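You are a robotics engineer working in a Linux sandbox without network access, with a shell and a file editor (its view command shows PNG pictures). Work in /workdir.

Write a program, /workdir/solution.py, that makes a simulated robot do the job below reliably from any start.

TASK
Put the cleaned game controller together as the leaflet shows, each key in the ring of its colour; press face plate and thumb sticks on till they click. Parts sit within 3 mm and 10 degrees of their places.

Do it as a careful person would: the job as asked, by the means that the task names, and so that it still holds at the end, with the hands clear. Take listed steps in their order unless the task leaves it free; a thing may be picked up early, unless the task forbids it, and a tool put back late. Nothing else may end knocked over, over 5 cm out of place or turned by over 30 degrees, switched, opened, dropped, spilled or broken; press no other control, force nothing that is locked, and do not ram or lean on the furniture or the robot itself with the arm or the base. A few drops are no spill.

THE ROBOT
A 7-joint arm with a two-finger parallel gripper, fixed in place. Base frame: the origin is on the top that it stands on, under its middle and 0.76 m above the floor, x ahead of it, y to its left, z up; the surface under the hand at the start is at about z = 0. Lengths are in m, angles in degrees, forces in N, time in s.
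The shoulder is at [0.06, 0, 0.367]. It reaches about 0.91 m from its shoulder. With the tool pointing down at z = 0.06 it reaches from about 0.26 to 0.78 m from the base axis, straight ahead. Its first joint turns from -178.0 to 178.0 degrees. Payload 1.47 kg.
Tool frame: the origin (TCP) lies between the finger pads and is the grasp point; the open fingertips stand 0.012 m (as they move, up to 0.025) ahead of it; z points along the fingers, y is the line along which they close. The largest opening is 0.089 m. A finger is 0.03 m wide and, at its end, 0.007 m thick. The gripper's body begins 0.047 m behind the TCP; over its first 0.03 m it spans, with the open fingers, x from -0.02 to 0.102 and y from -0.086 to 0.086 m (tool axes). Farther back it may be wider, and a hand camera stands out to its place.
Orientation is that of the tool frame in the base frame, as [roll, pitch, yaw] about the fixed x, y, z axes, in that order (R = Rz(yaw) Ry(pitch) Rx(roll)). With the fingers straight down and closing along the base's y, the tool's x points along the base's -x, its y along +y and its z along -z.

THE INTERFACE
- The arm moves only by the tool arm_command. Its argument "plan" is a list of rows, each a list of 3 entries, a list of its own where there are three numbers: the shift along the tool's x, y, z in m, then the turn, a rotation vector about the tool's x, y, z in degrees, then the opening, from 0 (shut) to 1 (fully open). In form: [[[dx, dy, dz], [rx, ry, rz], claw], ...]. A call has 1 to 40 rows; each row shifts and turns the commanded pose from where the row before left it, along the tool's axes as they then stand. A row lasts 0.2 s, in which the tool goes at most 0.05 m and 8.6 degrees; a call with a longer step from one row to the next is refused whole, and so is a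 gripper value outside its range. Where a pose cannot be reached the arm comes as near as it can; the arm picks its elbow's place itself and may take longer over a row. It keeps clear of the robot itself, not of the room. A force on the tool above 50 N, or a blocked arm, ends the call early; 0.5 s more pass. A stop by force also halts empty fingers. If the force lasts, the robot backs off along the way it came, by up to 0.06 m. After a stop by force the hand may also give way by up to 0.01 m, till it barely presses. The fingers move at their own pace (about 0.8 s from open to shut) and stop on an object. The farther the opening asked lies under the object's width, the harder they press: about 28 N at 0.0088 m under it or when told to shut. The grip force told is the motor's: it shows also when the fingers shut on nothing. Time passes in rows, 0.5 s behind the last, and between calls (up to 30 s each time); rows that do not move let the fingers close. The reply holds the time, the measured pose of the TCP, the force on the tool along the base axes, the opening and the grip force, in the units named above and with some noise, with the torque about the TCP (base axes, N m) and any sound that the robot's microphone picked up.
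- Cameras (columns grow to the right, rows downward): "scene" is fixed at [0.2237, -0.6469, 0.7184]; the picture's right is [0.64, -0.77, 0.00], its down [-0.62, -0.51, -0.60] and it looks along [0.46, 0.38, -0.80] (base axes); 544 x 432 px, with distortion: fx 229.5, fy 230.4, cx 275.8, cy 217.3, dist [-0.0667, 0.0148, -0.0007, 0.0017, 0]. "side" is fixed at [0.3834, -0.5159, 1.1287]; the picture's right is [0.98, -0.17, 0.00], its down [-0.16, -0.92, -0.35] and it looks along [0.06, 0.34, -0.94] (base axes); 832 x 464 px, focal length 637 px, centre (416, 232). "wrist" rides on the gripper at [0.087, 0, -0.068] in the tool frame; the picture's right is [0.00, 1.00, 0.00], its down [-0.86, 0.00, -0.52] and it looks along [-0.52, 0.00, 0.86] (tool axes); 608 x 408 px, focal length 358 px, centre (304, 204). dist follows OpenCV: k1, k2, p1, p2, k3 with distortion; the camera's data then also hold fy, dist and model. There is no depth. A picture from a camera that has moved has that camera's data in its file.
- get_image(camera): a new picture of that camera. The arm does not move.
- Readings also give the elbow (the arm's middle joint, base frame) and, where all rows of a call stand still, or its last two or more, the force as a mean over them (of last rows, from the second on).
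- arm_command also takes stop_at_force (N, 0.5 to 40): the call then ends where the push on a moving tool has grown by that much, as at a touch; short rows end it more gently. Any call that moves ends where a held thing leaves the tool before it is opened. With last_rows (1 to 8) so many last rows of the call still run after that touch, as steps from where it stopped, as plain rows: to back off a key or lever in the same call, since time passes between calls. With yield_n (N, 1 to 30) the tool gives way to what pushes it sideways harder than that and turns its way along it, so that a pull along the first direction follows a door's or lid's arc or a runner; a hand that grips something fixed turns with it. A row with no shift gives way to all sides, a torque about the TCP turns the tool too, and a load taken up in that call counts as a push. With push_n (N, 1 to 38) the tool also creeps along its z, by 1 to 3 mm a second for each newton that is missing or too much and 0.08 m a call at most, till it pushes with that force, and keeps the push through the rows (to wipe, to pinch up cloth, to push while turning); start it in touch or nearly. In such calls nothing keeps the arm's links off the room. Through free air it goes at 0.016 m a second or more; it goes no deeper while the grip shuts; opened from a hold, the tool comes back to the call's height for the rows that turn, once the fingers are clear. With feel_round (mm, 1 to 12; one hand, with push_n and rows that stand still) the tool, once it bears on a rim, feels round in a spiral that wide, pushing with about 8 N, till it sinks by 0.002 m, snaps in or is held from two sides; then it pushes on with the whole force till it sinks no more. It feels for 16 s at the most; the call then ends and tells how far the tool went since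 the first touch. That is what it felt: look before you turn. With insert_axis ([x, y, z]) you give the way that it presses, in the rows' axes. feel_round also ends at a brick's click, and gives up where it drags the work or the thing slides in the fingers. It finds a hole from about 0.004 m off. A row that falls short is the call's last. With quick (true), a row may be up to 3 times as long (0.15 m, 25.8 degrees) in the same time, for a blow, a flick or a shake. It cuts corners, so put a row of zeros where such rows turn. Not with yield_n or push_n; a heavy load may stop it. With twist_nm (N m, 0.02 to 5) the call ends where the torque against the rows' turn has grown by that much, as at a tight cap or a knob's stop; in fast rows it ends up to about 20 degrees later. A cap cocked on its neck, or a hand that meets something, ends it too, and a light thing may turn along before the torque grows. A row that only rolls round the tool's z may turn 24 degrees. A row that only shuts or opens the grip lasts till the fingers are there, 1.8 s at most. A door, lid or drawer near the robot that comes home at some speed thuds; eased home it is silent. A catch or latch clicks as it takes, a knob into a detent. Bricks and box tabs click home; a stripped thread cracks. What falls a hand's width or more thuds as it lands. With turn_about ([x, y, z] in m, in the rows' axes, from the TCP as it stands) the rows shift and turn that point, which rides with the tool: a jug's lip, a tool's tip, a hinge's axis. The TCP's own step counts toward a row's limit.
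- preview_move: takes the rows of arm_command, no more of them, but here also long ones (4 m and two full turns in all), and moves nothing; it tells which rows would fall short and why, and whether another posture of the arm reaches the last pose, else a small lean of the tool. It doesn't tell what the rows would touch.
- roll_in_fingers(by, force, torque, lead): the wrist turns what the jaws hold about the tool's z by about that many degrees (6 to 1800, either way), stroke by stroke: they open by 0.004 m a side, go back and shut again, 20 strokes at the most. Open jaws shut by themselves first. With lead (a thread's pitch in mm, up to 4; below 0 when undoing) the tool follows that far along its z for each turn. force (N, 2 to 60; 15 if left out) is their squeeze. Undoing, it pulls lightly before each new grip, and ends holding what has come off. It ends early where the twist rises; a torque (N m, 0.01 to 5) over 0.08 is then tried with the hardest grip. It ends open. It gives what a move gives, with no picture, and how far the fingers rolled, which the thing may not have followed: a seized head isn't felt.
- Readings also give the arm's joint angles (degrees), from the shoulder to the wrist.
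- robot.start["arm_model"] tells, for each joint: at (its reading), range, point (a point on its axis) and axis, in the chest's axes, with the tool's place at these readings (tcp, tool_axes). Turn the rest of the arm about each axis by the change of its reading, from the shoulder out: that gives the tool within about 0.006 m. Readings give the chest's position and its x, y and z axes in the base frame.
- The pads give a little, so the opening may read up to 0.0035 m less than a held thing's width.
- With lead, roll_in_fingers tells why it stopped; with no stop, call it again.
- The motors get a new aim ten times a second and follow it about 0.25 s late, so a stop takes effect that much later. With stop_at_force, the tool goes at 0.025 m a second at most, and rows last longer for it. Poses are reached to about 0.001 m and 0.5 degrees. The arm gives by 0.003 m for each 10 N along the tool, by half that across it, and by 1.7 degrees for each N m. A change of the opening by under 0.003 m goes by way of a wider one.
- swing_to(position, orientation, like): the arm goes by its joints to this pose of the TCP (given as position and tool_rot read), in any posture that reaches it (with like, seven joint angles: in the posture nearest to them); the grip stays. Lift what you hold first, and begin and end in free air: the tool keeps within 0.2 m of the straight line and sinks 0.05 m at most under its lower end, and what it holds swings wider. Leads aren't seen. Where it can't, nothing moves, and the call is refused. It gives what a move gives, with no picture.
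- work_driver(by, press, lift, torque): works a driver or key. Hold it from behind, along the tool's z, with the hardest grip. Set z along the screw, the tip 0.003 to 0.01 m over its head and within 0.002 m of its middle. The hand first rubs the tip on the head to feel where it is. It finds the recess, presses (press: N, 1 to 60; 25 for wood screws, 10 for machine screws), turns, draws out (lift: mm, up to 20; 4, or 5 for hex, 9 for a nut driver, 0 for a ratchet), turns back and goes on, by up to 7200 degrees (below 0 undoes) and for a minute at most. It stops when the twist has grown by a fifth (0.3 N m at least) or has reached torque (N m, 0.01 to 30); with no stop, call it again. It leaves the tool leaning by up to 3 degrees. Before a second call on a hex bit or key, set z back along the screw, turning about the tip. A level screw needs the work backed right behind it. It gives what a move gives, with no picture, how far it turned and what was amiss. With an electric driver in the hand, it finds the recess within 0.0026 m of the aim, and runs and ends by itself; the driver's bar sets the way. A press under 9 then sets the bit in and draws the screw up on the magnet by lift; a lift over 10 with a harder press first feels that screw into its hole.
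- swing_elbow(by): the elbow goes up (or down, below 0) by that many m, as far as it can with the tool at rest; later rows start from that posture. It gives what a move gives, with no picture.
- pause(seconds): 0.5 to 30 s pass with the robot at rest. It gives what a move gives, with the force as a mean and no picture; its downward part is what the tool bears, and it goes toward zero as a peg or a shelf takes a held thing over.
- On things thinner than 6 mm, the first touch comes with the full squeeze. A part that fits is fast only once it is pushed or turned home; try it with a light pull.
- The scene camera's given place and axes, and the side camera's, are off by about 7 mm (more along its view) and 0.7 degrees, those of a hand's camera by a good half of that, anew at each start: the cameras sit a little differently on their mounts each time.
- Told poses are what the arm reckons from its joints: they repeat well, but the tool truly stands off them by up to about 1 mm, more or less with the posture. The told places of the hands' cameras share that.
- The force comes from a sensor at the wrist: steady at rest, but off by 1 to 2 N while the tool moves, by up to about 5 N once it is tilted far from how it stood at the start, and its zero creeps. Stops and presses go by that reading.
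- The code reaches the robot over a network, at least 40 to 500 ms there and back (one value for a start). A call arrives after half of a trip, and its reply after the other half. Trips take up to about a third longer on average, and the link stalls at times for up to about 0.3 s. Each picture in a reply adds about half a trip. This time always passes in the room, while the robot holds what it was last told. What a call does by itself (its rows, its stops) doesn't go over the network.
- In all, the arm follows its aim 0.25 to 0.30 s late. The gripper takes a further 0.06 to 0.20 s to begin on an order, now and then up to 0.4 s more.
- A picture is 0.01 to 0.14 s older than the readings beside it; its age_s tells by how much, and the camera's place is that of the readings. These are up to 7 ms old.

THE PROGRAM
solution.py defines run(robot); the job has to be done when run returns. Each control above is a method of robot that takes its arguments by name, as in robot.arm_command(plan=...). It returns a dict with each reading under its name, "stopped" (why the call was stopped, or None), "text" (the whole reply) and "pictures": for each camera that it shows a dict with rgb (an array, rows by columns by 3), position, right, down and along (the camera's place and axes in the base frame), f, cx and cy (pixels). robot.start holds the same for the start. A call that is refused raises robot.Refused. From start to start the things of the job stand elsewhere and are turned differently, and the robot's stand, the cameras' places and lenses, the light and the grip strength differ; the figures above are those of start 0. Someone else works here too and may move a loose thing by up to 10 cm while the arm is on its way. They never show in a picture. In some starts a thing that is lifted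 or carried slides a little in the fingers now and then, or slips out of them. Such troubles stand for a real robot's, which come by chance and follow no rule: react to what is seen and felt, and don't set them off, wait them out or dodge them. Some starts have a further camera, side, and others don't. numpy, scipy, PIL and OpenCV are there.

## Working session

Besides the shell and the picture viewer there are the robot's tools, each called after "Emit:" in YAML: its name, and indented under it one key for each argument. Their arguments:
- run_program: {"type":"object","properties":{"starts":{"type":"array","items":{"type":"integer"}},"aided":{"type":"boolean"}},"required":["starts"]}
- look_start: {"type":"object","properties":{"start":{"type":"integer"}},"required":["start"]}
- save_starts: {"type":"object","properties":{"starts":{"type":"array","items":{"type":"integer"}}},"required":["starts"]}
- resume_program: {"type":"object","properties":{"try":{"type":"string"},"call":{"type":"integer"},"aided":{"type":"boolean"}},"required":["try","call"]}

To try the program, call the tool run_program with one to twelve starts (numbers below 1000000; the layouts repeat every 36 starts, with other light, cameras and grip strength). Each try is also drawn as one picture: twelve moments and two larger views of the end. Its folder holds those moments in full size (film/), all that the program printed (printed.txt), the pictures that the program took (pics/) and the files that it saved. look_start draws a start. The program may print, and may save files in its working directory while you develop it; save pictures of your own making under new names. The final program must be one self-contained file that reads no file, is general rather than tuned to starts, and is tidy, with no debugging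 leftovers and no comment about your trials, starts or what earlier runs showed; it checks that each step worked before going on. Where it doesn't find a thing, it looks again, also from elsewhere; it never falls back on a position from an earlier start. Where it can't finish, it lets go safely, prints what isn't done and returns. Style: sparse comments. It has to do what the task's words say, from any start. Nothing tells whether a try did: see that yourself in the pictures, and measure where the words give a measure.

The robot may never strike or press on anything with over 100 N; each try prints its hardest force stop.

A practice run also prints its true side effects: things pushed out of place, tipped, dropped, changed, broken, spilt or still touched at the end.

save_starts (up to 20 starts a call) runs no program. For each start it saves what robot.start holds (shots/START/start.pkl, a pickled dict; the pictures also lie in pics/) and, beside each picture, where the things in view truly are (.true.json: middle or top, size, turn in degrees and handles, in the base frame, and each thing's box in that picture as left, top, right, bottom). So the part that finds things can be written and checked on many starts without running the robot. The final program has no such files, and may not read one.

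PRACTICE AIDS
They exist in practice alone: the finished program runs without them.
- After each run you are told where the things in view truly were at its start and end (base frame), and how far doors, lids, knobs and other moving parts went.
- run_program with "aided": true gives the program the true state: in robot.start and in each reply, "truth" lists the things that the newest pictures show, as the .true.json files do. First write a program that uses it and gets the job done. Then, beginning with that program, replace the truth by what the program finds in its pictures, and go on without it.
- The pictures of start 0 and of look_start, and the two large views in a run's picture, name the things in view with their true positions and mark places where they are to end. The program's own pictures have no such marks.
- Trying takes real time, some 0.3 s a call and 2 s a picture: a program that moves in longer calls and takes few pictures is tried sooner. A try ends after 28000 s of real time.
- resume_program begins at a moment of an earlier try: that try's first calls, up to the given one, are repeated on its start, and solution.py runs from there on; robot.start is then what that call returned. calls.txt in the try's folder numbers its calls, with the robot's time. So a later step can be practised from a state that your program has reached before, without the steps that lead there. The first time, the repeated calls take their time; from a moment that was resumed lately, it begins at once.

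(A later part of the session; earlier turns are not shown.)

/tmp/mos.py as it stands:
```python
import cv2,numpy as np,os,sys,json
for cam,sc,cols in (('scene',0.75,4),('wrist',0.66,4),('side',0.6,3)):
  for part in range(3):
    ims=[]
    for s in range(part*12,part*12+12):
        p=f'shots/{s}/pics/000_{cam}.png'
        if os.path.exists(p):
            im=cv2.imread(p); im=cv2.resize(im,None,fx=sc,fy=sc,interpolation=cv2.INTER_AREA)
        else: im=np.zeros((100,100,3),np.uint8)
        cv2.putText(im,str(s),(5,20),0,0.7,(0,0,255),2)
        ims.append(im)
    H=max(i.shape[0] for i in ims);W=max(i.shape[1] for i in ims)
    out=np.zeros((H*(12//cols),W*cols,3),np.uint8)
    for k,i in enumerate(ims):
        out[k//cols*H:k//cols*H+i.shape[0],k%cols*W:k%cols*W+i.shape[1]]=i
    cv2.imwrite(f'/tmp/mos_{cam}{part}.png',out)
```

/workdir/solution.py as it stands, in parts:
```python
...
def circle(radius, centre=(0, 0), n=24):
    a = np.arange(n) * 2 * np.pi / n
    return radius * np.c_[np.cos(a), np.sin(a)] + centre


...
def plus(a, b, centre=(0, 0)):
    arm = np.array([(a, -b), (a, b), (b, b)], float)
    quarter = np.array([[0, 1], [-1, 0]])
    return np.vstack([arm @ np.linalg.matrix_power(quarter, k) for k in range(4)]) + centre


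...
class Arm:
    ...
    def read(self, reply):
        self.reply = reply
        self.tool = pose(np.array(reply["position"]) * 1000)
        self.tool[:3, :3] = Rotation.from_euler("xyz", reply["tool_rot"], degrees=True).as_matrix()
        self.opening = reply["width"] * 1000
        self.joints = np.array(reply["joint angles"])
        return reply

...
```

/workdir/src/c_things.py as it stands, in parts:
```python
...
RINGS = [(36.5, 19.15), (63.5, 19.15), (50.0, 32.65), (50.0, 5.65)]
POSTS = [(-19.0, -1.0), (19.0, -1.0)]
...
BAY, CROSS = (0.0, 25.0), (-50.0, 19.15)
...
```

View /tmp/m.png

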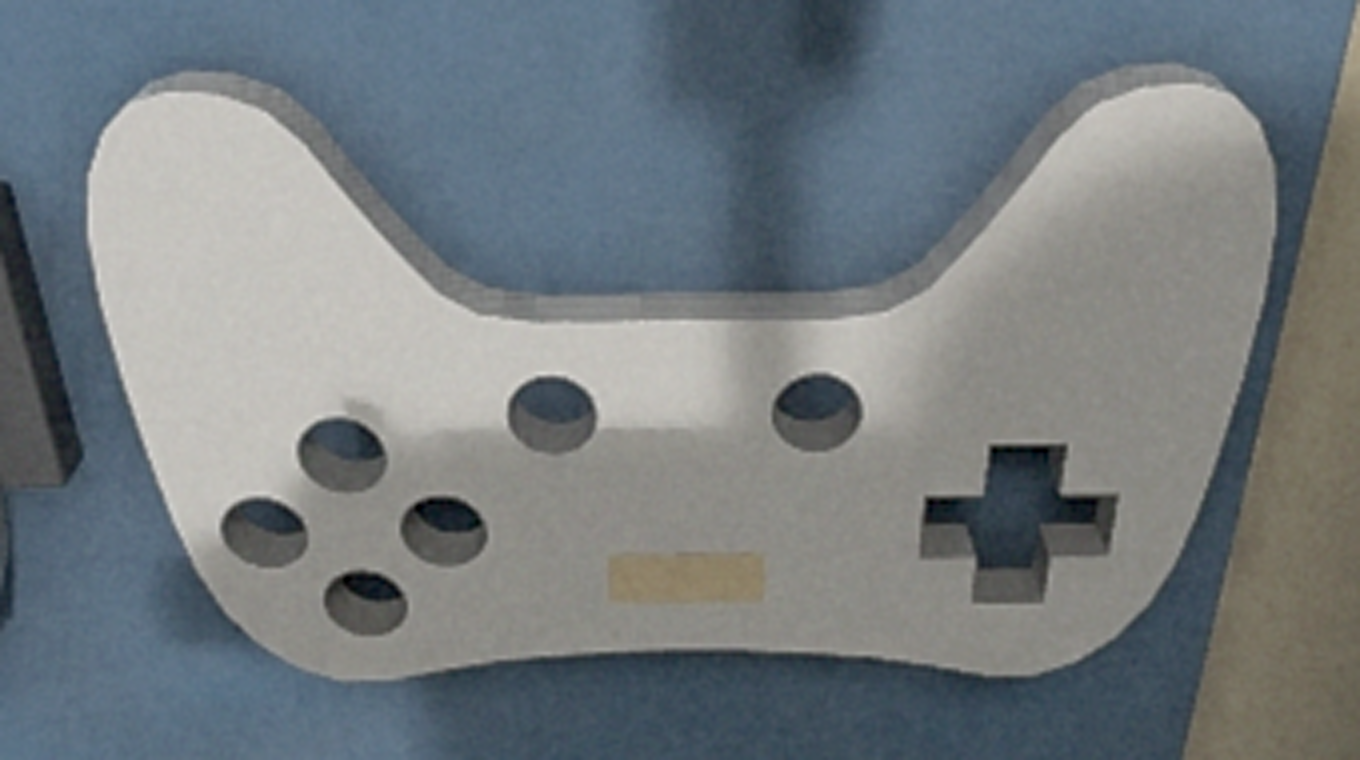

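```bash
cd /workdir && ls -la . src dev runs && cat src/a_core.py
```

```text
.:
total 60
drwxr-xr-x  8 agent agent  4096 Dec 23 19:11 .
drwxr-xr-x 22 root  root   4096 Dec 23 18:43 ..
drwxr-xr-x  2 agent agent  4096 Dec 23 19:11 dev
drwxr-xr-x  2 agent agent  4096 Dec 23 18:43 pics
drwxr-xr-x  6 agent agent  4096 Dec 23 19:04 runs
drwxr-xr-x 38 agent agent  4096 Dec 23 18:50 shots
-rw-r--r--  1 agent agent 27775 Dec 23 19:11 solution.py
drwxr-xr-x  2 agent agent  4096 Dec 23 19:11 src
drwxr-xr-x  3 agent agent  4096 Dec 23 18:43 start0

dev:
total 48
drwxr-xr-x 2 agent agent 4096 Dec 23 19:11 .
drwxr-xr-x 8 agent agent 4096 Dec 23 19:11 ..
-rw-r--r-- 1 agent agent 1714 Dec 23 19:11 collect.py
-rw-r--r-- 1 agent agent 2665 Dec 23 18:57 explore_lib.py
-rw-r--r-- 1 agent agent 5160 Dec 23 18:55 fit1.py
-rw-r--r-- 1 agent agent  518 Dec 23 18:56 fit2.py
-rw-r--r-- 1 agent agent 3193 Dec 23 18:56 fit3.py
-rw-r--r-- 1 agent agent 1267 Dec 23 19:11 fit4.py
-rw-r--r-- 1 agent agent  815 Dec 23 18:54 geo.py
-rw-r--r-- 1 agent agent 2201 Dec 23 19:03 handfit.py
-rw-r--r-- 1 agent agent  785 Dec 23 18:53 mos.py

runs:
total 24
drwxr-xr-x 6 agent agent 4096 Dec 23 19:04 .
drwxr-xr-x 8 agent agent 4096 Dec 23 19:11 ..
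drwxr-xr-x 4 agent agent 4096 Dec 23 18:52 003_start2
drwxr-xr-x 4 agent agent 4096 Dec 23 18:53 004_start2
drwxr-xr-x 4 agent agent 4096 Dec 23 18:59 005_start2
drwxr-xr-x 4 agent agent 4096 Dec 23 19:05 006_start35

src:
total 44
drwxr-xr-x 2 agent agent 4096 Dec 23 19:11 .
drwxr-xr-x 8 agent agent 4096 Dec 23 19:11 ..
-rw-r--r-- 1 agent agent 9105 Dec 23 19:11 a_core.py
-rw-r--r-- 1 agent agent 6868 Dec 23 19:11 b_vision.py
-rw-r--r-- 1 agent agent 4534 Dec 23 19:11 c_things.py
-rw-r--r-- 1 agent agent 5554 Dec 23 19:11 d_job.py
"""Assembles the game controller: battery, motors, cross key, push keys, face plate, thumb sticks.

Lengths are in mm and angles in degrees; poses are 4x4 matrices.
"""
import itertools

import cv2
import numpy as np
from scipy.ndimage import gaussian_filter1d
from scipy.optimize import least_squares
from scipy.spatial.transform import Rotation


class Trouble(Exception):
    """A step did not work and may be tried again."""


# ---------------------------------------------------------------- geometry

UP = np.array([0.0, 0.0, 1.0])


def pose(shift=(0, 0, 0), turn=(0, 0, 0)):
    T = np.eye(4)
    T[:3, :3] = Rotation.from_rotvec(np.asarray(turn, float), degrees=True).as_matrix()
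    T[:3, 3] = shift
    return T


def inv(T):
    out = np.eye(4)
    out[:3, :3] = T[:3, :3].T
    out[:3, 3] = -T[:3, :3].T @ T[:3, 3]
    return out


def apply(T, points):
    return np.asarray(points, float) @ T[:3, :3].T + T[:3, 3]


def turn_of(T):
    return Rotation.from_matrix(T[:3, :3]).as_rotvec(degrees=True)


def nudged(T, shift=(0, 0, 0), turn=(0, 0, 0)):
    """T turned about its own origin and shifted, both along the base axes."""
    out = pose(T[:3, 3] + shift, turn)
    out[:3, :3] = out[:3, :3] @ T[:3, :3]
    return out


def offset(A, B):
    """The shift and turn that nudge A onto B."""
    return np.r_[B[:3, 3] - A[:3, 3], turn_of(B @ inv(A))]


def norm(v):
    return np.linalg.norm(v, axis=-1)


def unit(v):
    return v / np.maximum(norm(v), 1e-9)[..., None]


def bearing(v):
    return np.degrees(np.arctan2(v[1], v[0]))


def toward(angle):
    return np.array([np.cos(np.radians(angle)), np.sin(np.radians(angle)), 0.0])


def wrap(angle, period=360):
    return (angle + period / 2) % period - period / 2


def lean_of(T):
    return np.degrees(np.arccos(np.clip(T[2, 2], -1, 1)))


def circle(radius, centre=(0, 0), n=24):
    a = np.arange(n) * 2 * np.pi / n
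    return radius * np.c_[np.cos(a), np.sin(a)] + centre


def rectangle(a, b, centre=(0, 0)):
    return np.array([(a, -b), (a, b), (-a, b), (-a, -b)], float) + centre


def plus(a, b, centre=(0, 0)):
    arm = np.array([(a, -b), (a, b), (b, b)], float)
    quarter = np.array([[0, 1], [-1, 0]])
    return np.vstack([arm @ np.linalg.matrix_power(quarter, k) for k in range(4)]) + centre


def level(outline, z):
    return np.c_[outline, np.full(len(outline), float(z))]


def prism(outline, z0, z1):
    return np.vstack([level(outline, z0), level(outline, z1)])


def corners(box):
    return np.array(list(itertools.product(box[0:2], box[2:4], box[4:6])), float)


def along(loop, spacing):
    """Points spread along a closed polyline, and its direction at each."""
    side = np.roll(loop, -1, 0) - loop
    ends = np.cumsum(norm(side))
    n = max(4, int(round(ends[-1] / spacing)))
    s = (np.arange(n) + 0.5) * ends[-1] / n
    k = np.searchsorted(ends, s)
    return loop[k] + side[k] - unit(side[k]) * (ends[k] - s)[:, None], unit(side[k])


def skin(outline, z0, z1, spacing):
    """Points over the sides and the top of an upright convex prism."""
    rim = np.vstack([outline, along(outline, spacing)[0]])
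    middle = outline.mean(0)
    rings = int(norm(rim - middle).max() / spacing) + 1
    top = [level(middle + (rim - middle) * k / rings, z1) for k in range(rings)]
    return np.vstack(top + [level(rim, z) for z in np.linspace(z0, z1, int((z1 - z0) / spacing) + 2)])


# ---------------------------------------------------------------- the arm

SHOULDER = np.array([60.0, 0.0, 367.0])
FULL_OPEN = 88.8
CAMERA_MOUNT = pose((87, 0, -68)) @ pose(turn=(0, 0, 90)) @ pose(turn=(-31.1, 0, 0))
OVERHEAD = 31.1  # the tool's tilt at which its camera looks straight down


def tool_pose(position, heading, tilt=0.0):
    """Fingers down, camera facing `heading`; a positive tilt leans the hand that way too."""
    return pose(position, (0, 0, heading)) @ pose(turn=(0, 180 + tilt, 0))


def heading_of(T):
    return bearing(T[:3, 1]) - 90


def tilt_of(T):
    return np.degrees(np.arctan2(T[2, 0], -T[2, 2]))


def polar(T):
    """Radius and bearing from the shoulder, height, heading against that bearing, tilt."""
    v = T[:3, 3] - SHOULDER
    return np.array([norm(v[:2]), bearing(v), T[2, 3], (heading_of(T) - bearing(v)) % 360, tilt_of(T)])


def unpolar(q):
    return tool_pose(SHOULDER * (1, 1, 0) + q[0] * toward(q[1]) + q[2] * UP, q[1] + q[3], q[4])


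def sweep(q0, q1, step=35.0):
    """Poses from q0 to q1 round the base; the wrist never passes its end stop."""
    d = np.abs(q1 - q0)
    length = norm([d[0], np.radians(d[1]) * max(q0[0], q1[0]), d[2]])
    angle = np.hypot(q1[1] + q1[3] - q0[1] - q0[3], d[4])
    n = int(max(length / step, angle / 7.5)) + 1
    return [unpolar(q0 + (q1 - q0) * k / n) for k in range(1, n + 1)]


def line(A, B, step=35.0):
    d = offset(A, B)
    n = int(max(norm(d[:3]) / step, norm(d[3:]) / 7.5)) + 1
    return [nudged(A, d[:3] * k / n, d[3:] * k / n) for k in range(1, n + 1)]


def tip_reach(opening):
    """How far the fingertips stand ahead of the TCP."""
    return np.interp(opening, [0, 15, 27, 40, 53, 62, 71, 80, 88.8],
                     [24.8, 25.3, 25.1, 24.1, 22.3, 20.6, 18.5, 15.7, 12.2])


def finger_boxes(opening):
    w, tip = opening / 2, tip_reach(opening)
    right = [(-16, 16, w, w + 7, tip - 18, tip), (-16, 16, w, w + 13, tip - 50, tip - 18),
             (-14, 14, w, w + 24, tip - 66, tip - 46)]
    return right + [(a, b, -d, -c, e, f) for a, b, c, d, e, f in right]


def hand_boxes(opening):
    links = 62 + 0.28 * opening
    return np.array(finger_boxes(opening) + [
        (-14, 14, -links, links, -100, -42), (-24, 24, -52, 52, -85, -47), (-38, 38, -55, 55, -150, -85),
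        (-60, -30, -24, 24, -128, -83), (30, 90, -8, 8, -130, -85), (73, 113, -16, 16, -102, -58),
        (-46, 46, -62, 62, -180, -150), (-48, 48, -48, 48, -295, -180)])


def wrist_centre(T):
    z = T[:3, 2]
    flange = T[:3, 3] - 247 * z
    out = toward(bearing(flange - SHOULDER))
    return flange - 76 * unit(out - z * (out @ z))


def in_reach(T):
    return norm(wrist_centre(T) - SHOULDER) < 632 and 18 < polar(T)[3] < 342


class Arm:
    def __init__(self, robot):
        self.robot = robot
        self.read(robot.start)
        self.asked = self.opening

    def read(self, reply):
        self.reply = reply
        self.tool = pose(np.array(reply["position"]) * 1000)
        self.tool[:3, :3] = Rotation.from_euler("xyz", reply["tool_rot"], degrees=True).as_matrix()
        self.opening = reply["width"] * 1000
        self.joints = np.array(reply["joint angles"])
        return reply

    def rows(self, poses):
        claw = float(np.clip(self.asked / FULL_OPEN, 0, 1))
        steps = [inv(A) @ B for A, B in zip([self.tool] + poses, poses)]
        return [[(S[:3, 3] / 1000).tolist(), turn_of(S).tolist(), claw] for S in steps]

    def follow(self, poses, **guards):
        """Moves through the poses; tells whether a guard ended the move at a touch."""
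        rows = self.rows(poses)
        for k in range(0, len(rows), 40):
            reply = self.read(self.robot.arm_command(plan=rows[k:k + 40], **guards))
            stopped = reply["stopped"]
            if stopped and guards and "as was asked" in stopped:
                return True
            if stopped:
                raise Trouble(stopped)
            if "out of reach" in reply["text"] and norm(offset(self.tool, poses[:k + 40][-1])[:3]) > 4:
                raise Trouble("a pose is out of reach")
        return False

    def straight(self, goal, step=35.0, **guards):
        return self.follow(line(self.tool, goal, step), **guards)

    def shift(self, by, step=35.0, **guards):
        return self.straight(nudged(self.tool, by), step, **guards)

    def grip(self, opening):
        self.asked = opening
        self.follow([self.tool] * 3)

    def settle(self, goal, back=UP, within=0.12):
        """Reaches the goal exactly: coming in the same way each time cancels the joints' friction."""
        for _ in range(5):
            aside = 3 * toward(polar(goal)[1] + 90)
            self.follow(line(self.tool, nudged(goal, 6 * back + aside, (0, 0, 1.5)))
                        + [nudged(goal, h * back) for h in (6, 6, 4, 2, 0, 0)])
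            error = offset(self.tool, goal)
            if norm(error[:2]) < within and abs(error[2]) < 2 * within and norm(error[3:]) < 2 * within:
                return

    def polar(self):
        q = polar(self.tool)
        q[3] += 360 * round((180 - self.joints[6] - q[3]) / 360)
        return q

    def twisted(self):
        return max(abs(self.joints[2]), abs(self.joints[4])) > 50

    def untwist(self):
        """Brings the elbow back over the line from shoulder to hand."""
        q = polar(self.tool)
        angles = Rotation.from_matrix(self.tool[:3, :3]).as_euler("xyz", degrees=True)
        try:
            self.read(self.robot.swing_to(position=(self.tool[:3, 3] / 1000).tolist(), orientation=angles.tolist(),
                                          like=[q[1], 0, 0, 140, 0, 40, 180 - q[3]]))
        except self.robot.Refused:
            pass
```

```bash
cd /workdir && cat src/b_vision.py src/c_things.py
```

```text
# ---------------------------------------------------------------- pictures and edge fitting

class Picture:
    """A wrist picture with the tool pose at which it was taken."""

    def __init__(self, data, tool, opening, mount):
        self.rgb = np.asarray(data["rgb"], np.float32)
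        self.f, self.centre = data["f"], np.array([data["cx"], data["cy"]])
        self.tool, self.opening = tool, opening
        self.use_mount(mount)

    def use_mount(self, mount):
        self.camera = self.tool @ mount
        self.to_camera = inv(self.camera)
        self.eye = self.camera[:3, 3]
        self.fingers = self.mask([apply(self.tool, corners(b)) for b in finger_boxes(self.opening)], 2)

    def project(self, points):
        p = apply(self.to_camera, points)
        return self.centre + self.f * p[..., :2] / np.maximum(p[..., 2:], 5.0)

    def on_level(self, pixel, z):
        ray = self.camera[:3, :3] @ np.r_[(pixel - self.centre) / self.f, 1]
        return self.eye + ray * (z - self.eye[2]) / ray[2]

    def mask(self, pieces, grow=0):
        """The pixels covered by convex pieces."""
        out = np.zeros(self.rgb.shape[:2], np.uint8)
        for piece in pieces:
            hull = cv2.convexHull(np.round(self.project(piece) * 8).astype(np.int32))
            cv2.fillConvexPoly(out, hull, 1, shift=3)
        return cv2.dilate(out, np.ones((2 * grow + 1,) * 2, np.uint8)) > 0

    def sample(self, image, pixels, border=0):
        pixels = np.asarray(pixels, np.float32)
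        return cv2.remap(image, pixels[..., 0], pixels[..., 1], cv2.INTER_LINEAR, borderValue=border)

    def shows(self, pixels, hidden=None):
        hidden = self.fingers if hidden is None else hidden | self.fingers
        h, w = hidden.shape
        u, v = np.round(pixels).astype(int).T
        inside = (u > 3) & (u < w - 4) & (v > 3) & (v < h - 4)
        return inside & ~hidden[v.clip(0, h - 1), u.clip(0, w - 1)]

    def profiles(self, pixels, normals, steps):
        at = (pixels[:, None] + steps[:, None] * normals[:, None]).astype(np.float32)
        return cv2.remap(self.rgb, at[..., 0], at[..., 1], cv2.INTER_CUBIC, borderMode=cv2.BORDER_REPLICATE)


def find_edges(shape, picture, pixels, normals, reach):
    """Distance along each normal to the best edge within reach, and that edge's strength."""
    steps = np.arange(-reach - 2, reach + 2.01, 0.25)
    slope = shape.slope(picture.profiles(pixels, normals, steps))
    peak = (slope >= np.roll(slope, 1, 1)) & (slope >= np.roll(slope, -1, 1)) & (np.abs(steps) <= reach)
    score = np.where(peak, slope * np.exp(-0.5 * (steps / reach) ** 2), 0)
    row, i = np.arange(len(pixels)), score.argmax(1).clip(1, len(steps) - 2)
    a, b, c = slope[row, i - 1], slope[row, i], slope[row, i + 1]
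    return steps[i] + 0.125 * ((a - c) / np.minimum(a - 2 * b + c, -1e-6)).clip(-1, 1), score[row, i]


def fit(shape, start, pictures, spread, reaches=(4, 3, 2, 1.5, 1.5), hide=(), axes=np.eye(3)):
    """Moves a shape from its start pose onto the edges in the pictures.

    `spread` says how far it may shift and turn along `axes`, `hide` lists pieces that may cover it.
    Gives the pose and the share of the shape's edges that were found there.
    """
    T, share = start, 0.0
    basis = np.kron(np.eye(2), axes)
    prior = basis @ np.diag(1 / np.square(np.asarray(spread, float))) @ basis.T
    hidden = [p.mask(hide, 2) for p in pictures]
    for reach in reaches:
        slopes, gaps, found = [], [], []
        for picture, covered in zip(pictures, hidden):
            points, normals = shape.edges(T, picture)
            seen = picture.shows(picture.project(points), covered)
            if seen.sum() < 4:
                continue
            points, normals = points[seen], normals[seen]
            pixels = picture.project(points)
            gap, strength = find_edges(shape, picture, pixels, normals, reach)
            rate = np.stack([((picture.project(points + 0.1 * e) - pixels) * normals).sum(1) * 10
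                             for e in np.eye(3)], 1)
            slopes.append(np.c_[rate, np.radians(np.cross(points - T[:3, 3], rate))])
            gaps.append(gap)
            found.append(strength > 1)
        if sum(map(len, gaps)) < 12:
            return T, 0.0
        J, gap, found = np.vstack(slopes), np.concatenate(gaps), np.concatenate(found)
        drift, step = offset(start, T), np.zeros(6)
        for scale in np.geomspace(reach, 0.15 * reach, 6):
            weight = found / (1 + ((gap - J @ step) / scale) ** 2) / (0.5 * reach) ** 2
            step = np.linalg.solve(J.T @ (J * weight[:, None]) + prior, J.T @ (gap * weight) - prior @ drift)
        T = nudged(T, step[:3], step[3:])
        share = np.mean(found & (np.abs(gap - J @ step) < 0.6))
    return T, share


class Face:
    """The bright top of the shell or the plate, given as loops with the bright side on their left."""

    def __init__(self, loops, spacing=2.0):
        self.points, self.tangents = (np.vstack(x) for x in zip(*(along(loop, spacing) for loop in loops)))

    def edges(self, T, picture):
        points = apply(T, self.points)
        tangent = picture.project(apply(T, self.points + 0.1 * self.tangents)) - picture.project(points)
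        return points, unit(tangent[:, ::-1] * (-1, 1))

    @staticmethod
    def slope(colours):
        return -gaussian_filter1d(colours.max(2), 2, axis=1, order=1) / 0.7


def find_drawing(picture, drawing, z):
    """Where a flat coloured drawing (2 mm a pixel) lies at height z, and how well it matches."""
    def tone(rgb):
        logs = np.log(rgb + 8)
        grey = logs.mean(2)
        return np.dstack([logs - grey[..., None], 0.3 * (grey - cv2.GaussianBlur(grey, (0, 0), 8))])

    middle = picture.on_level(picture.centre, z)
    grid = (np.arange(340) - 170) * 2.0
    pixels = picture.project(middle + np.dstack(np.meshgrid(grid, grid) + (np.zeros((340, 340)),)))
    top_view = tone(picture.sample(cv2.GaussianBlur(picture.rgb, (0, 0), 0.8), pixels, (90, 90, 90)))
    drawing, half = tone(drawing), (len(drawing) - 1) / 2
    best = []
    for yaw in range(0, 360, 4):
        turned = cv2.warpAffine(drawing, cv2.getRotationMatrix2D((half, half), -yaw, 1), drawing.shape[:2],
                                borderMode=cv2.BORDER_REPLICATE)
        _, match, _, at = cv2.minMaxLoc(cv2.matchTemplate(top_view, turned, cv2.TM_CCOEFF_NORMED))
        best.append((match, yaw, *at))
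    match, yaw, u, v = max(best)
    return pose(middle * (1, 1, 0) + (2 * (u + half - 170), 2 * (v + half - 170), 0), (0, 0, yaw)), match


def draw(patches):
    image = np.full((360, 360, 3), (55, 85, 120), np.uint8)
    for outline, colour in patches:
        cv2.fillPoly(image, [np.round(outline * 2 + 179.5).astype(np.int32)], colour)
    return cv2.resize(image, (90, 90), interpolation=cv2.INTER_AREA).astype(np.float32)


# ---------------------------------------------------------------- the controller
# The shell's frame: origin under its middle, x toward the push keys, y away from the grips.

HALF_OUTLINE = np.array([
    (0, -15.6), (19.7, -15.6), (28.1, -16.8), (33.6, -20.3), (39.2, -27.3), (43.1, -32.8), (48.6, -41.3),
    (53.0, -45.8), (58.4, -47.8), (64.7, -48.3), (70.0, -46.7), (73.8, -43.2), (76.9, -37.5), (78.8, -30.0),
    (79.4, -20.3), (79.3, -14.1), (78.8, -3.7), (77.6, 8.5), (76.5, 16.9), (74.8, 26.0), (71.9, 34.0),
    (67.6, 40.5), (62.4, 45.2), (55.9, 48.0), (48.1, 47.9), (39.8, 46.0), (30.0, 44.0), (20.1, 43.1),
    (9.7, 42.3), (0, 42.1)])
OUTLINE = np.vstack([HALF_OUTLINE, HALF_OUTLINE[-2:0:-1] * (-1, 1)])
RIM_POINTS, RIM_TANGENTS = along(OUTLINE, 3.0)
INNER_RIM = RIM_POINTS + 2.75 * RIM_TANGENTS[:, ::-1] * (-1, 1)
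RINGS = [(36.5, 19.15), (63.5, 19.15), (50.0, 32.65), (50.0, 5.65)]
POSTS = [(-19.0, -1.0), (19.0, -1.0)]
WELLS = [(-62.0, -28.9), (62.0, -28.9)]
BAY, CROSS = (0.0, 25.0), (-50.0, 19.15)
MAT_TOP, BOARD, RIM, PLATE_THICK = 6.0, 12.0, 18.0, 9.0

SHELL = Face([level(OUTLINE, RIM), level(INNER_RIM[::-1], RIM),
              level(plus(15.8, 7.0, CROSS), 17.6), level(plus(13.95, 5.1, CROSS)[::-1], 17.6)]
             + [level(circle(7.7, c), 17.7) for c in RINGS] + [level(circle(5.65, c)[::-1], 17.7) for c in RINGS]
             + [level(rectangle(7.1, 7.1, c), 17.4) for c in POSTS])
PLATE_HOLES = [circle(6.1, c) for c in RINGS + POSTS] + [plus(14.2, 5.2, CROSS)]
PLATE = Face([level(OUTLINE, PLATE_THICK)] + [level(hole[::-1], PLATE_THICK) for hole in PLATE_HOLES])
SHELL_DRAWING = draw([(OUTLINE, (165, 165, 165)), (INNER_RIM, (45, 95, 55))]
                     + [(rectangle(7, 7, c), (165, 165, 165)) for c in POSTS]
                     + [(rectangle(18, 10, BAY), (100, 100, 100))] + [(circle(8.5, c), (90, 90, 90)) for c in WELLS])
PLATE_DRAWING = draw([(OUTLINE, (165, 165, 165))] + [(hole, (30, 45, 65)) for hole in PLATE_HOLES])


# ---------------------------------------------------------------- the bench round the shell

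MAT = rectangle(270, 110, (0, 6))


def bench_points():
    """What the hand must keep off, in the shell's frame: the fixtures, and the space beyond the mat."""
    slant = [(x, -35 + 0.57 * z, z) for x in np.arange(285, 560, 12) for z in np.linspace(0, 265, 28)]
    flank = [(285, y, z) for z in np.linspace(0, 265, 28) for y in np.arange(-35 + 0.57 * z, 160, 10)]
    tall = [slant, flank, skin(rectangle(90, 62, (-5, 241)), 0, 147, 15), skin(circle(38, (-165, 181)), 0, 12, 12),
            skin(circle(18, (-165, 181)), 0, 90, 12), skin(circle(45, (-235, 281)), 0, 185, 15),
            skin(circle(135, (-400, 221)), 0, 100, 20), skin(rectangle(85, 60, (245, 196)), 0, 21, 10)]
    low = [skin(rectangle(88, 52), 6, 26, 8), skin(rectangle(68, 11, (182, -59)), 6, 11, 4)]
    low += [skin(circle(1.5, (x, 66), 4), 6, 16, 3) for x in (135, 185)]
    return np.vstack(tall) - (0, 0, MAT_TOP), np.vstack(low) - (0, 0, MAT_TOP)


ROBOT_BASE = np.vstack([skin(rectangle(142, 172, (0, 30)), 68, 100, 14), skin(circle(70, (60, 0)), 100, 420, 20)])


class Room:
    """Obstacles as points, each with the margin that the hand keeps from it."""

    def __init__(self, shell, things=()):
        self.shell = shell
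        tall, low = bench_points()
        groups = [(apply(shell, tall), 7), (apply(shell, low), 1.5), (ROBOT_BASE, 12)] + [(t, 2) for t in things]
        self.points = np.vstack([g for g, _ in groups])
        self.margins = np.concatenate([np.full(len(g), m) for g, m in groups])

    def over_mat(self, points):
        """How far points lie inside the mat's edge."""
        p = apply(inv(self.shell), points)[..., :2]
        return np.minimum(MAT[1] - p, p - MAT[3]).min(-1)

    def floor(self, points):
        return np.where(self.over_mat(points) > 0, MAT_TOP, 0.0)

    def clearance(self, tool, opening, load=()):
        boxes = np.vstack([hand_boxes(opening), *load])
        low, high = boxes[:, 0::2], boxes[:, 1::2]
        p = apply(inv(tool), self.points)
        near = ((p > low.min(0) - 35) & (p < high.max(0) + 35)).all(1)
        p = p[near, None]
        beyond = np.maximum(low - p, p - high)
        gaps = norm(beyond.clip(0)) + beyond.max(2).clip(None, 0) - self.margins[near, None]
        ends = apply(tool, np.vstack([corners(b) for b in boxes]))
        ground = (ends[:, 2] - np.where(self.over_mat(ends) > -8, MAT_TOP, 0)).min()
        return min(gaps.min(initial=20.0), 8 * (ground - 1), 670 - ends[:, 2].max())
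```

```bash
cd /workdir && cat src/d_job.py dev/collect.py dev/mos.py
```

```text
# ---------------------------------------------------------------- the job

LOOSE = (20, 20, 20, 5, 5, 5)


class Job:
    def __init__(self, robot):
        self.robot, self.arm = robot, Arm(robot)
        self.mount = CAMERA_MOUNT
        self.shell = None

    def picture(self):
        data = self.robot.get_image(camera="wrist")["pictures"]["wrist"]
        return Picture(data, self.arm.tool, self.arm.opening, self.mount)

    def room(self):
        return Room(self.shell)

    def route(self, goal, room, load=()):
        """A clear path to the goal: direct, or turning over the open bench."""
        here, there = self.arm.polar(), polar(goal)
        opening = max(self.arm.opening, self.arm.asked)
        least = min(4.0, *(room.clearance(T, opening, load) - 0.5 for T in (self.arm.tool, goal)))
        hub = polar(self.shell @ pose((20, -90, 0)))
        hub[0] = np.clip(hub[0], 340, 450)
        for rise in (0, 30, 80):
            z = max(here[2], there[2]) + rise
            above = [np.r_[q[:2], z, q[3:]] for q in (here, there)]
            turning = [np.r_[hub[:2], z, q[3:]] for q in (here, there)]
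            for via in ([], above, [above[0], turning[0], above[1]], [above[0], turning[1], above[1]],
                        [above[0], *turning, above[1]]):
                stops = [here, *via, there]
                path = [T for a, b in zip(stops, stops[1:]) if norm(b - a) > 0.01 for T in sweep(a, b)]
                fine = [T for a, b in zip(stops, stops[1:]) for T in sweep(a, b, 15)]
                if all(room.clearance(T, opening, load) >= least for T in fine):
                    return path or [goal]
        raise Trouble("no clear way for the hand")

    def travel(self, goal, room=None, load=()):
        self.arm.follow(self.route(goal, room or self.room(), load) + [goal])

    def viewpoint(self, target, distance, heading, tilt):
        T = tool_pose((0, 0, 0), heading, tilt)
        return nudged(T, target - apply(T @ self.mount, (0, 0, distance)))

    def look(self, target, distance, heading=None, tilt=OVERHEAD):
        """Takes a picture of the target from the free pose nearest to the wished one."""
        room, options = self.room(), []
        wish = heading_of(self.arm.tool) if heading is None else heading
        for turn, lean, extra in itertools.product(range(-180, 180, 15), (0, -15, -30, -45), (0, 40)):
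            T = self.viewpoint(target, distance + extra, wish + turn, tilt + lean)
            q = polar(T)
            cramped = max(0, 260 - norm((wrist_centre(T) - SHOULDER)[:2]))
            effort = abs(turn) * 2 if heading is not None else abs(q[3] - self.arm.polar()[3]) / 3
            if in_reach(T):
                options.append((effort + 2 * abs(lean) + extra + cramped / 2, T))
        for _, T in sorted(options, key=lambda o: o[0]):
            if room.clearance(T, self.arm.asked) > 10:
                self.travel(T, room)
                return self.picture()
        raise Trouble("no free place to look from")

    def find_shell(self):
        arm = self.arm
        here = arm.polar()
        ready = np.array([330, here[1], 270, 80 if here[3] < 180 else 280, 0])
        inward = np.r_[ready[:3], here[3:]]
        arm.follow(sweep(here, inward) + sweep(inward, ready))
        if arm.twisted():
            arm.untwist()
        for radius, angle in itertools.product((350, 300), (-10, 25, -45, 60, -80, 95)):
            arm.follow(sweep(arm.polar(), np.array([radius, angle, 270, ready[3], 20])) + [])
            picture = self.picture()
            guess, match = find_drawing(picture, SHELL_DRAWING, MAT_TOP + RIM)
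            shell, share = fit(SHELL, nudged(guess, MAT_TOP * UP), [picture], (9, 9, 6, 0.5, 0.5, 4))
            print("shell", angle, round(match, 2), round(share, 2))
            if match > 0.4 and share > 0.5:
                self.shell = pose(shell[:3, 3] * (1, 1, 0) + MAT_TOP * UP, (0, 0, bearing(shell[:3, 0])))
                return
        raise Trouble("the shell is not in sight")

    def calibrate(self):
        """Finds how the camera sits on the hand from views of the shell all round."""
        turns = [(70, 230, OVERHEAD), (80, 160, 0), (150, 160, 0), (190, 170, 25), (230, 160, 0), (300, 160, 0)]
        views = []
        for turn, distance, tilt in turns if self.arm.polar()[3] < 180 else turns[::-1]:
            picture = self.look(apply(self.shell, RIM * UP), distance, polar(self.shell)[1] + turn, tilt)
            guess, _ = find_drawing(picture, SHELL_DRAWING, MAT_TOP + RIM)
            seen, share = fit(SHELL, nudged(guess, MAT_TOP * UP), [picture], LOOSE, (8, 6, 4, 3, 2, 1.5, 1.5))
            print("calib", round(share, 2), np.round(offset(self.shell, seen), 1))
            if share > 0.6:
                views.append((picture.tool, inv(seen) @ picture.camera))
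        if len(views) < 4:
            raise Trouble("the shell is not seen well enough to calibrate the camera")

        def unpack(x):
            return CAMERA_MOUNT @ pose(x[:3], x[3:6]), nudged(self.shell, x[6:9], (0, 0, x[9]))

        def misfit(x):
            mount, shell = unpack(x)
            errors = [offset(tool @ mount, shell @ camera) / np.repeat([0.3, 0.1], 3) for tool, camera in views]
            return np.concatenate(errors + [x[:3] / 5, x[3:6], [x[8] / 0.7]])

        solved = least_squares(misfit, np.zeros(10), loss="soft_l1")
        print("mount", np.round(solved.x, 2), np.round(solved.fun[:-7].reshape(-1, 6) * np.repeat([0.3, 0.1], 3), 2))
        self.mount, self.shell = unpack(solved.x)

import pickle
def run(robot):
    job = Job(robot); log=[]; truth={}
    def note(rep):
        for t in rep.get('truth',[]):
            pass
    orig=job.picture
    last={}
    def picture():
        rep=robot.get_image(camera='wrist'); data=rep['pictures']['wrist']
        last['t']=rep.get('truth',[])
        log.append(dict(tag=last.get('tag'),data=data,tool=job.arm.tool,opening=job.arm.opening,truth=last['t'],joints=job.arm.joints))
        return Picture(data, job.arm.tool, job.arm.opening, job.mount)
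    job.picture=picture
    try:
        job.find_shell(); job.calibrate()
        print('shell',np.round(job.shell[:3,3],1),bearing(job.shell[:3,0]))
        yaw=bearing(job.shell[:3,0]); seen=list(robot.start['truth'])
        for xy in ((-140,10),(20,-170),(240,-170),(190,40)):
            last['tag']=('survey',xy); job.look(apply(job.shell,(*xy,0)),300); print(xy,np.round(polar(job.arm.tool)),job.arm.joints)
            seen=last['t']+[t for t in seen if not any(t['name']==u['name'] and norm(np.array(t['centre'])-u['centre'])<0.005 for u in last['t'])]
        for t in seen:
            if not any(w in t['name'] for w in ('key','motor','stick','battery','plate')): continue
            c=np.array(t['centre'])*1000; last['tag']=('close',t['name'],t['centre'])
            try:
                job.look(c,200 if 'plate' in t['name'] else 150,tilt=20)
                job.look(c,170 if 'plate' in t['name'] else 140,heading_of(job.arm.tool),tilt=-10)
            except Trouble as e: print('TROUBLE',t['name'],e)
            print(t['name'],np.round(polar(job.arm.tool)),job.arm.joints)
    finally:
        pickle.dump(dict(log=log,mount=job.mount,shell=job.shell),open('log.pkl','wb'))
import cv2,numpy as np,sys
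def mosaic(ims,cols,out,sc=1.0,labels=None):
    ims=[cv2.resize(i,None,fx=sc,fy=sc,interpolation=cv2.INTER_AREA if sc<1 else cv2.INTER_CUBIC) for i in ims]
    H=max(i.shape[0] for i in ims);W=max(i.shape[1] for i in ims)
    o=np.zeros((H*((len(ims)+cols-1)//cols),W*cols,3),np.uint8)
    for k,i in enumerate(ims):
        if i.ndim==2: i=cv2.cvtColor(i,cv2.COLOR_GRAY2BGR)
        i=i.copy()
        cv2.putText(i,str(labels[k] if labels else k),(3,14),0,0.5,(0,0,255),1)
        o[k//cols*H:k//cols*H+i.shape[0],k%cols*W:k%cols*W+i.shape[1]]=i
    cv2.imwrite(out,o)
if __name__=='__main__':
    cols=int(sys.argv[1]);sc=float(sys.argv[2]);fs=sys.argv[3:]
    mosaic([cv2.imread(f) for f in fs],cols,'/tmp/m.png',sc,[f.split('/')[-1][:-4] for f in fs])
```

```bash
cd /workdir && python3 - <<'E'
import re
s=open('src/c_things.py').read()
s=s.replace("POSTS = [(-19.0, -1.0), (19.0, -1.0)]","POSTS = [(-19.0, -0.85), (19.0, -0.85)]")
s=s.replace("[circle(6.1, c) for c in RINGS + POSTS] + [plus(14.2, 5.2, CROSS)]","[circle(6.5, c) for c in RINGS + POSTS] + [plus(14.55, 5.73, CROSS)]")
open('src/c_things.py','w').write(s)
E
cat src/[a-z]_*.py dev/collect.py > solution.py; python3 -c "import solution"; ls start0/pics; python3 dev/mos.py 2 1.0 start0/pics/000_side.png start0/pics/000_wrist.png start0/pics/000_scene.png
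```

```text
000_scene.json
000_scene.png
000_side.json
000_side.png
000_wrist.json
000_wrist.png
```

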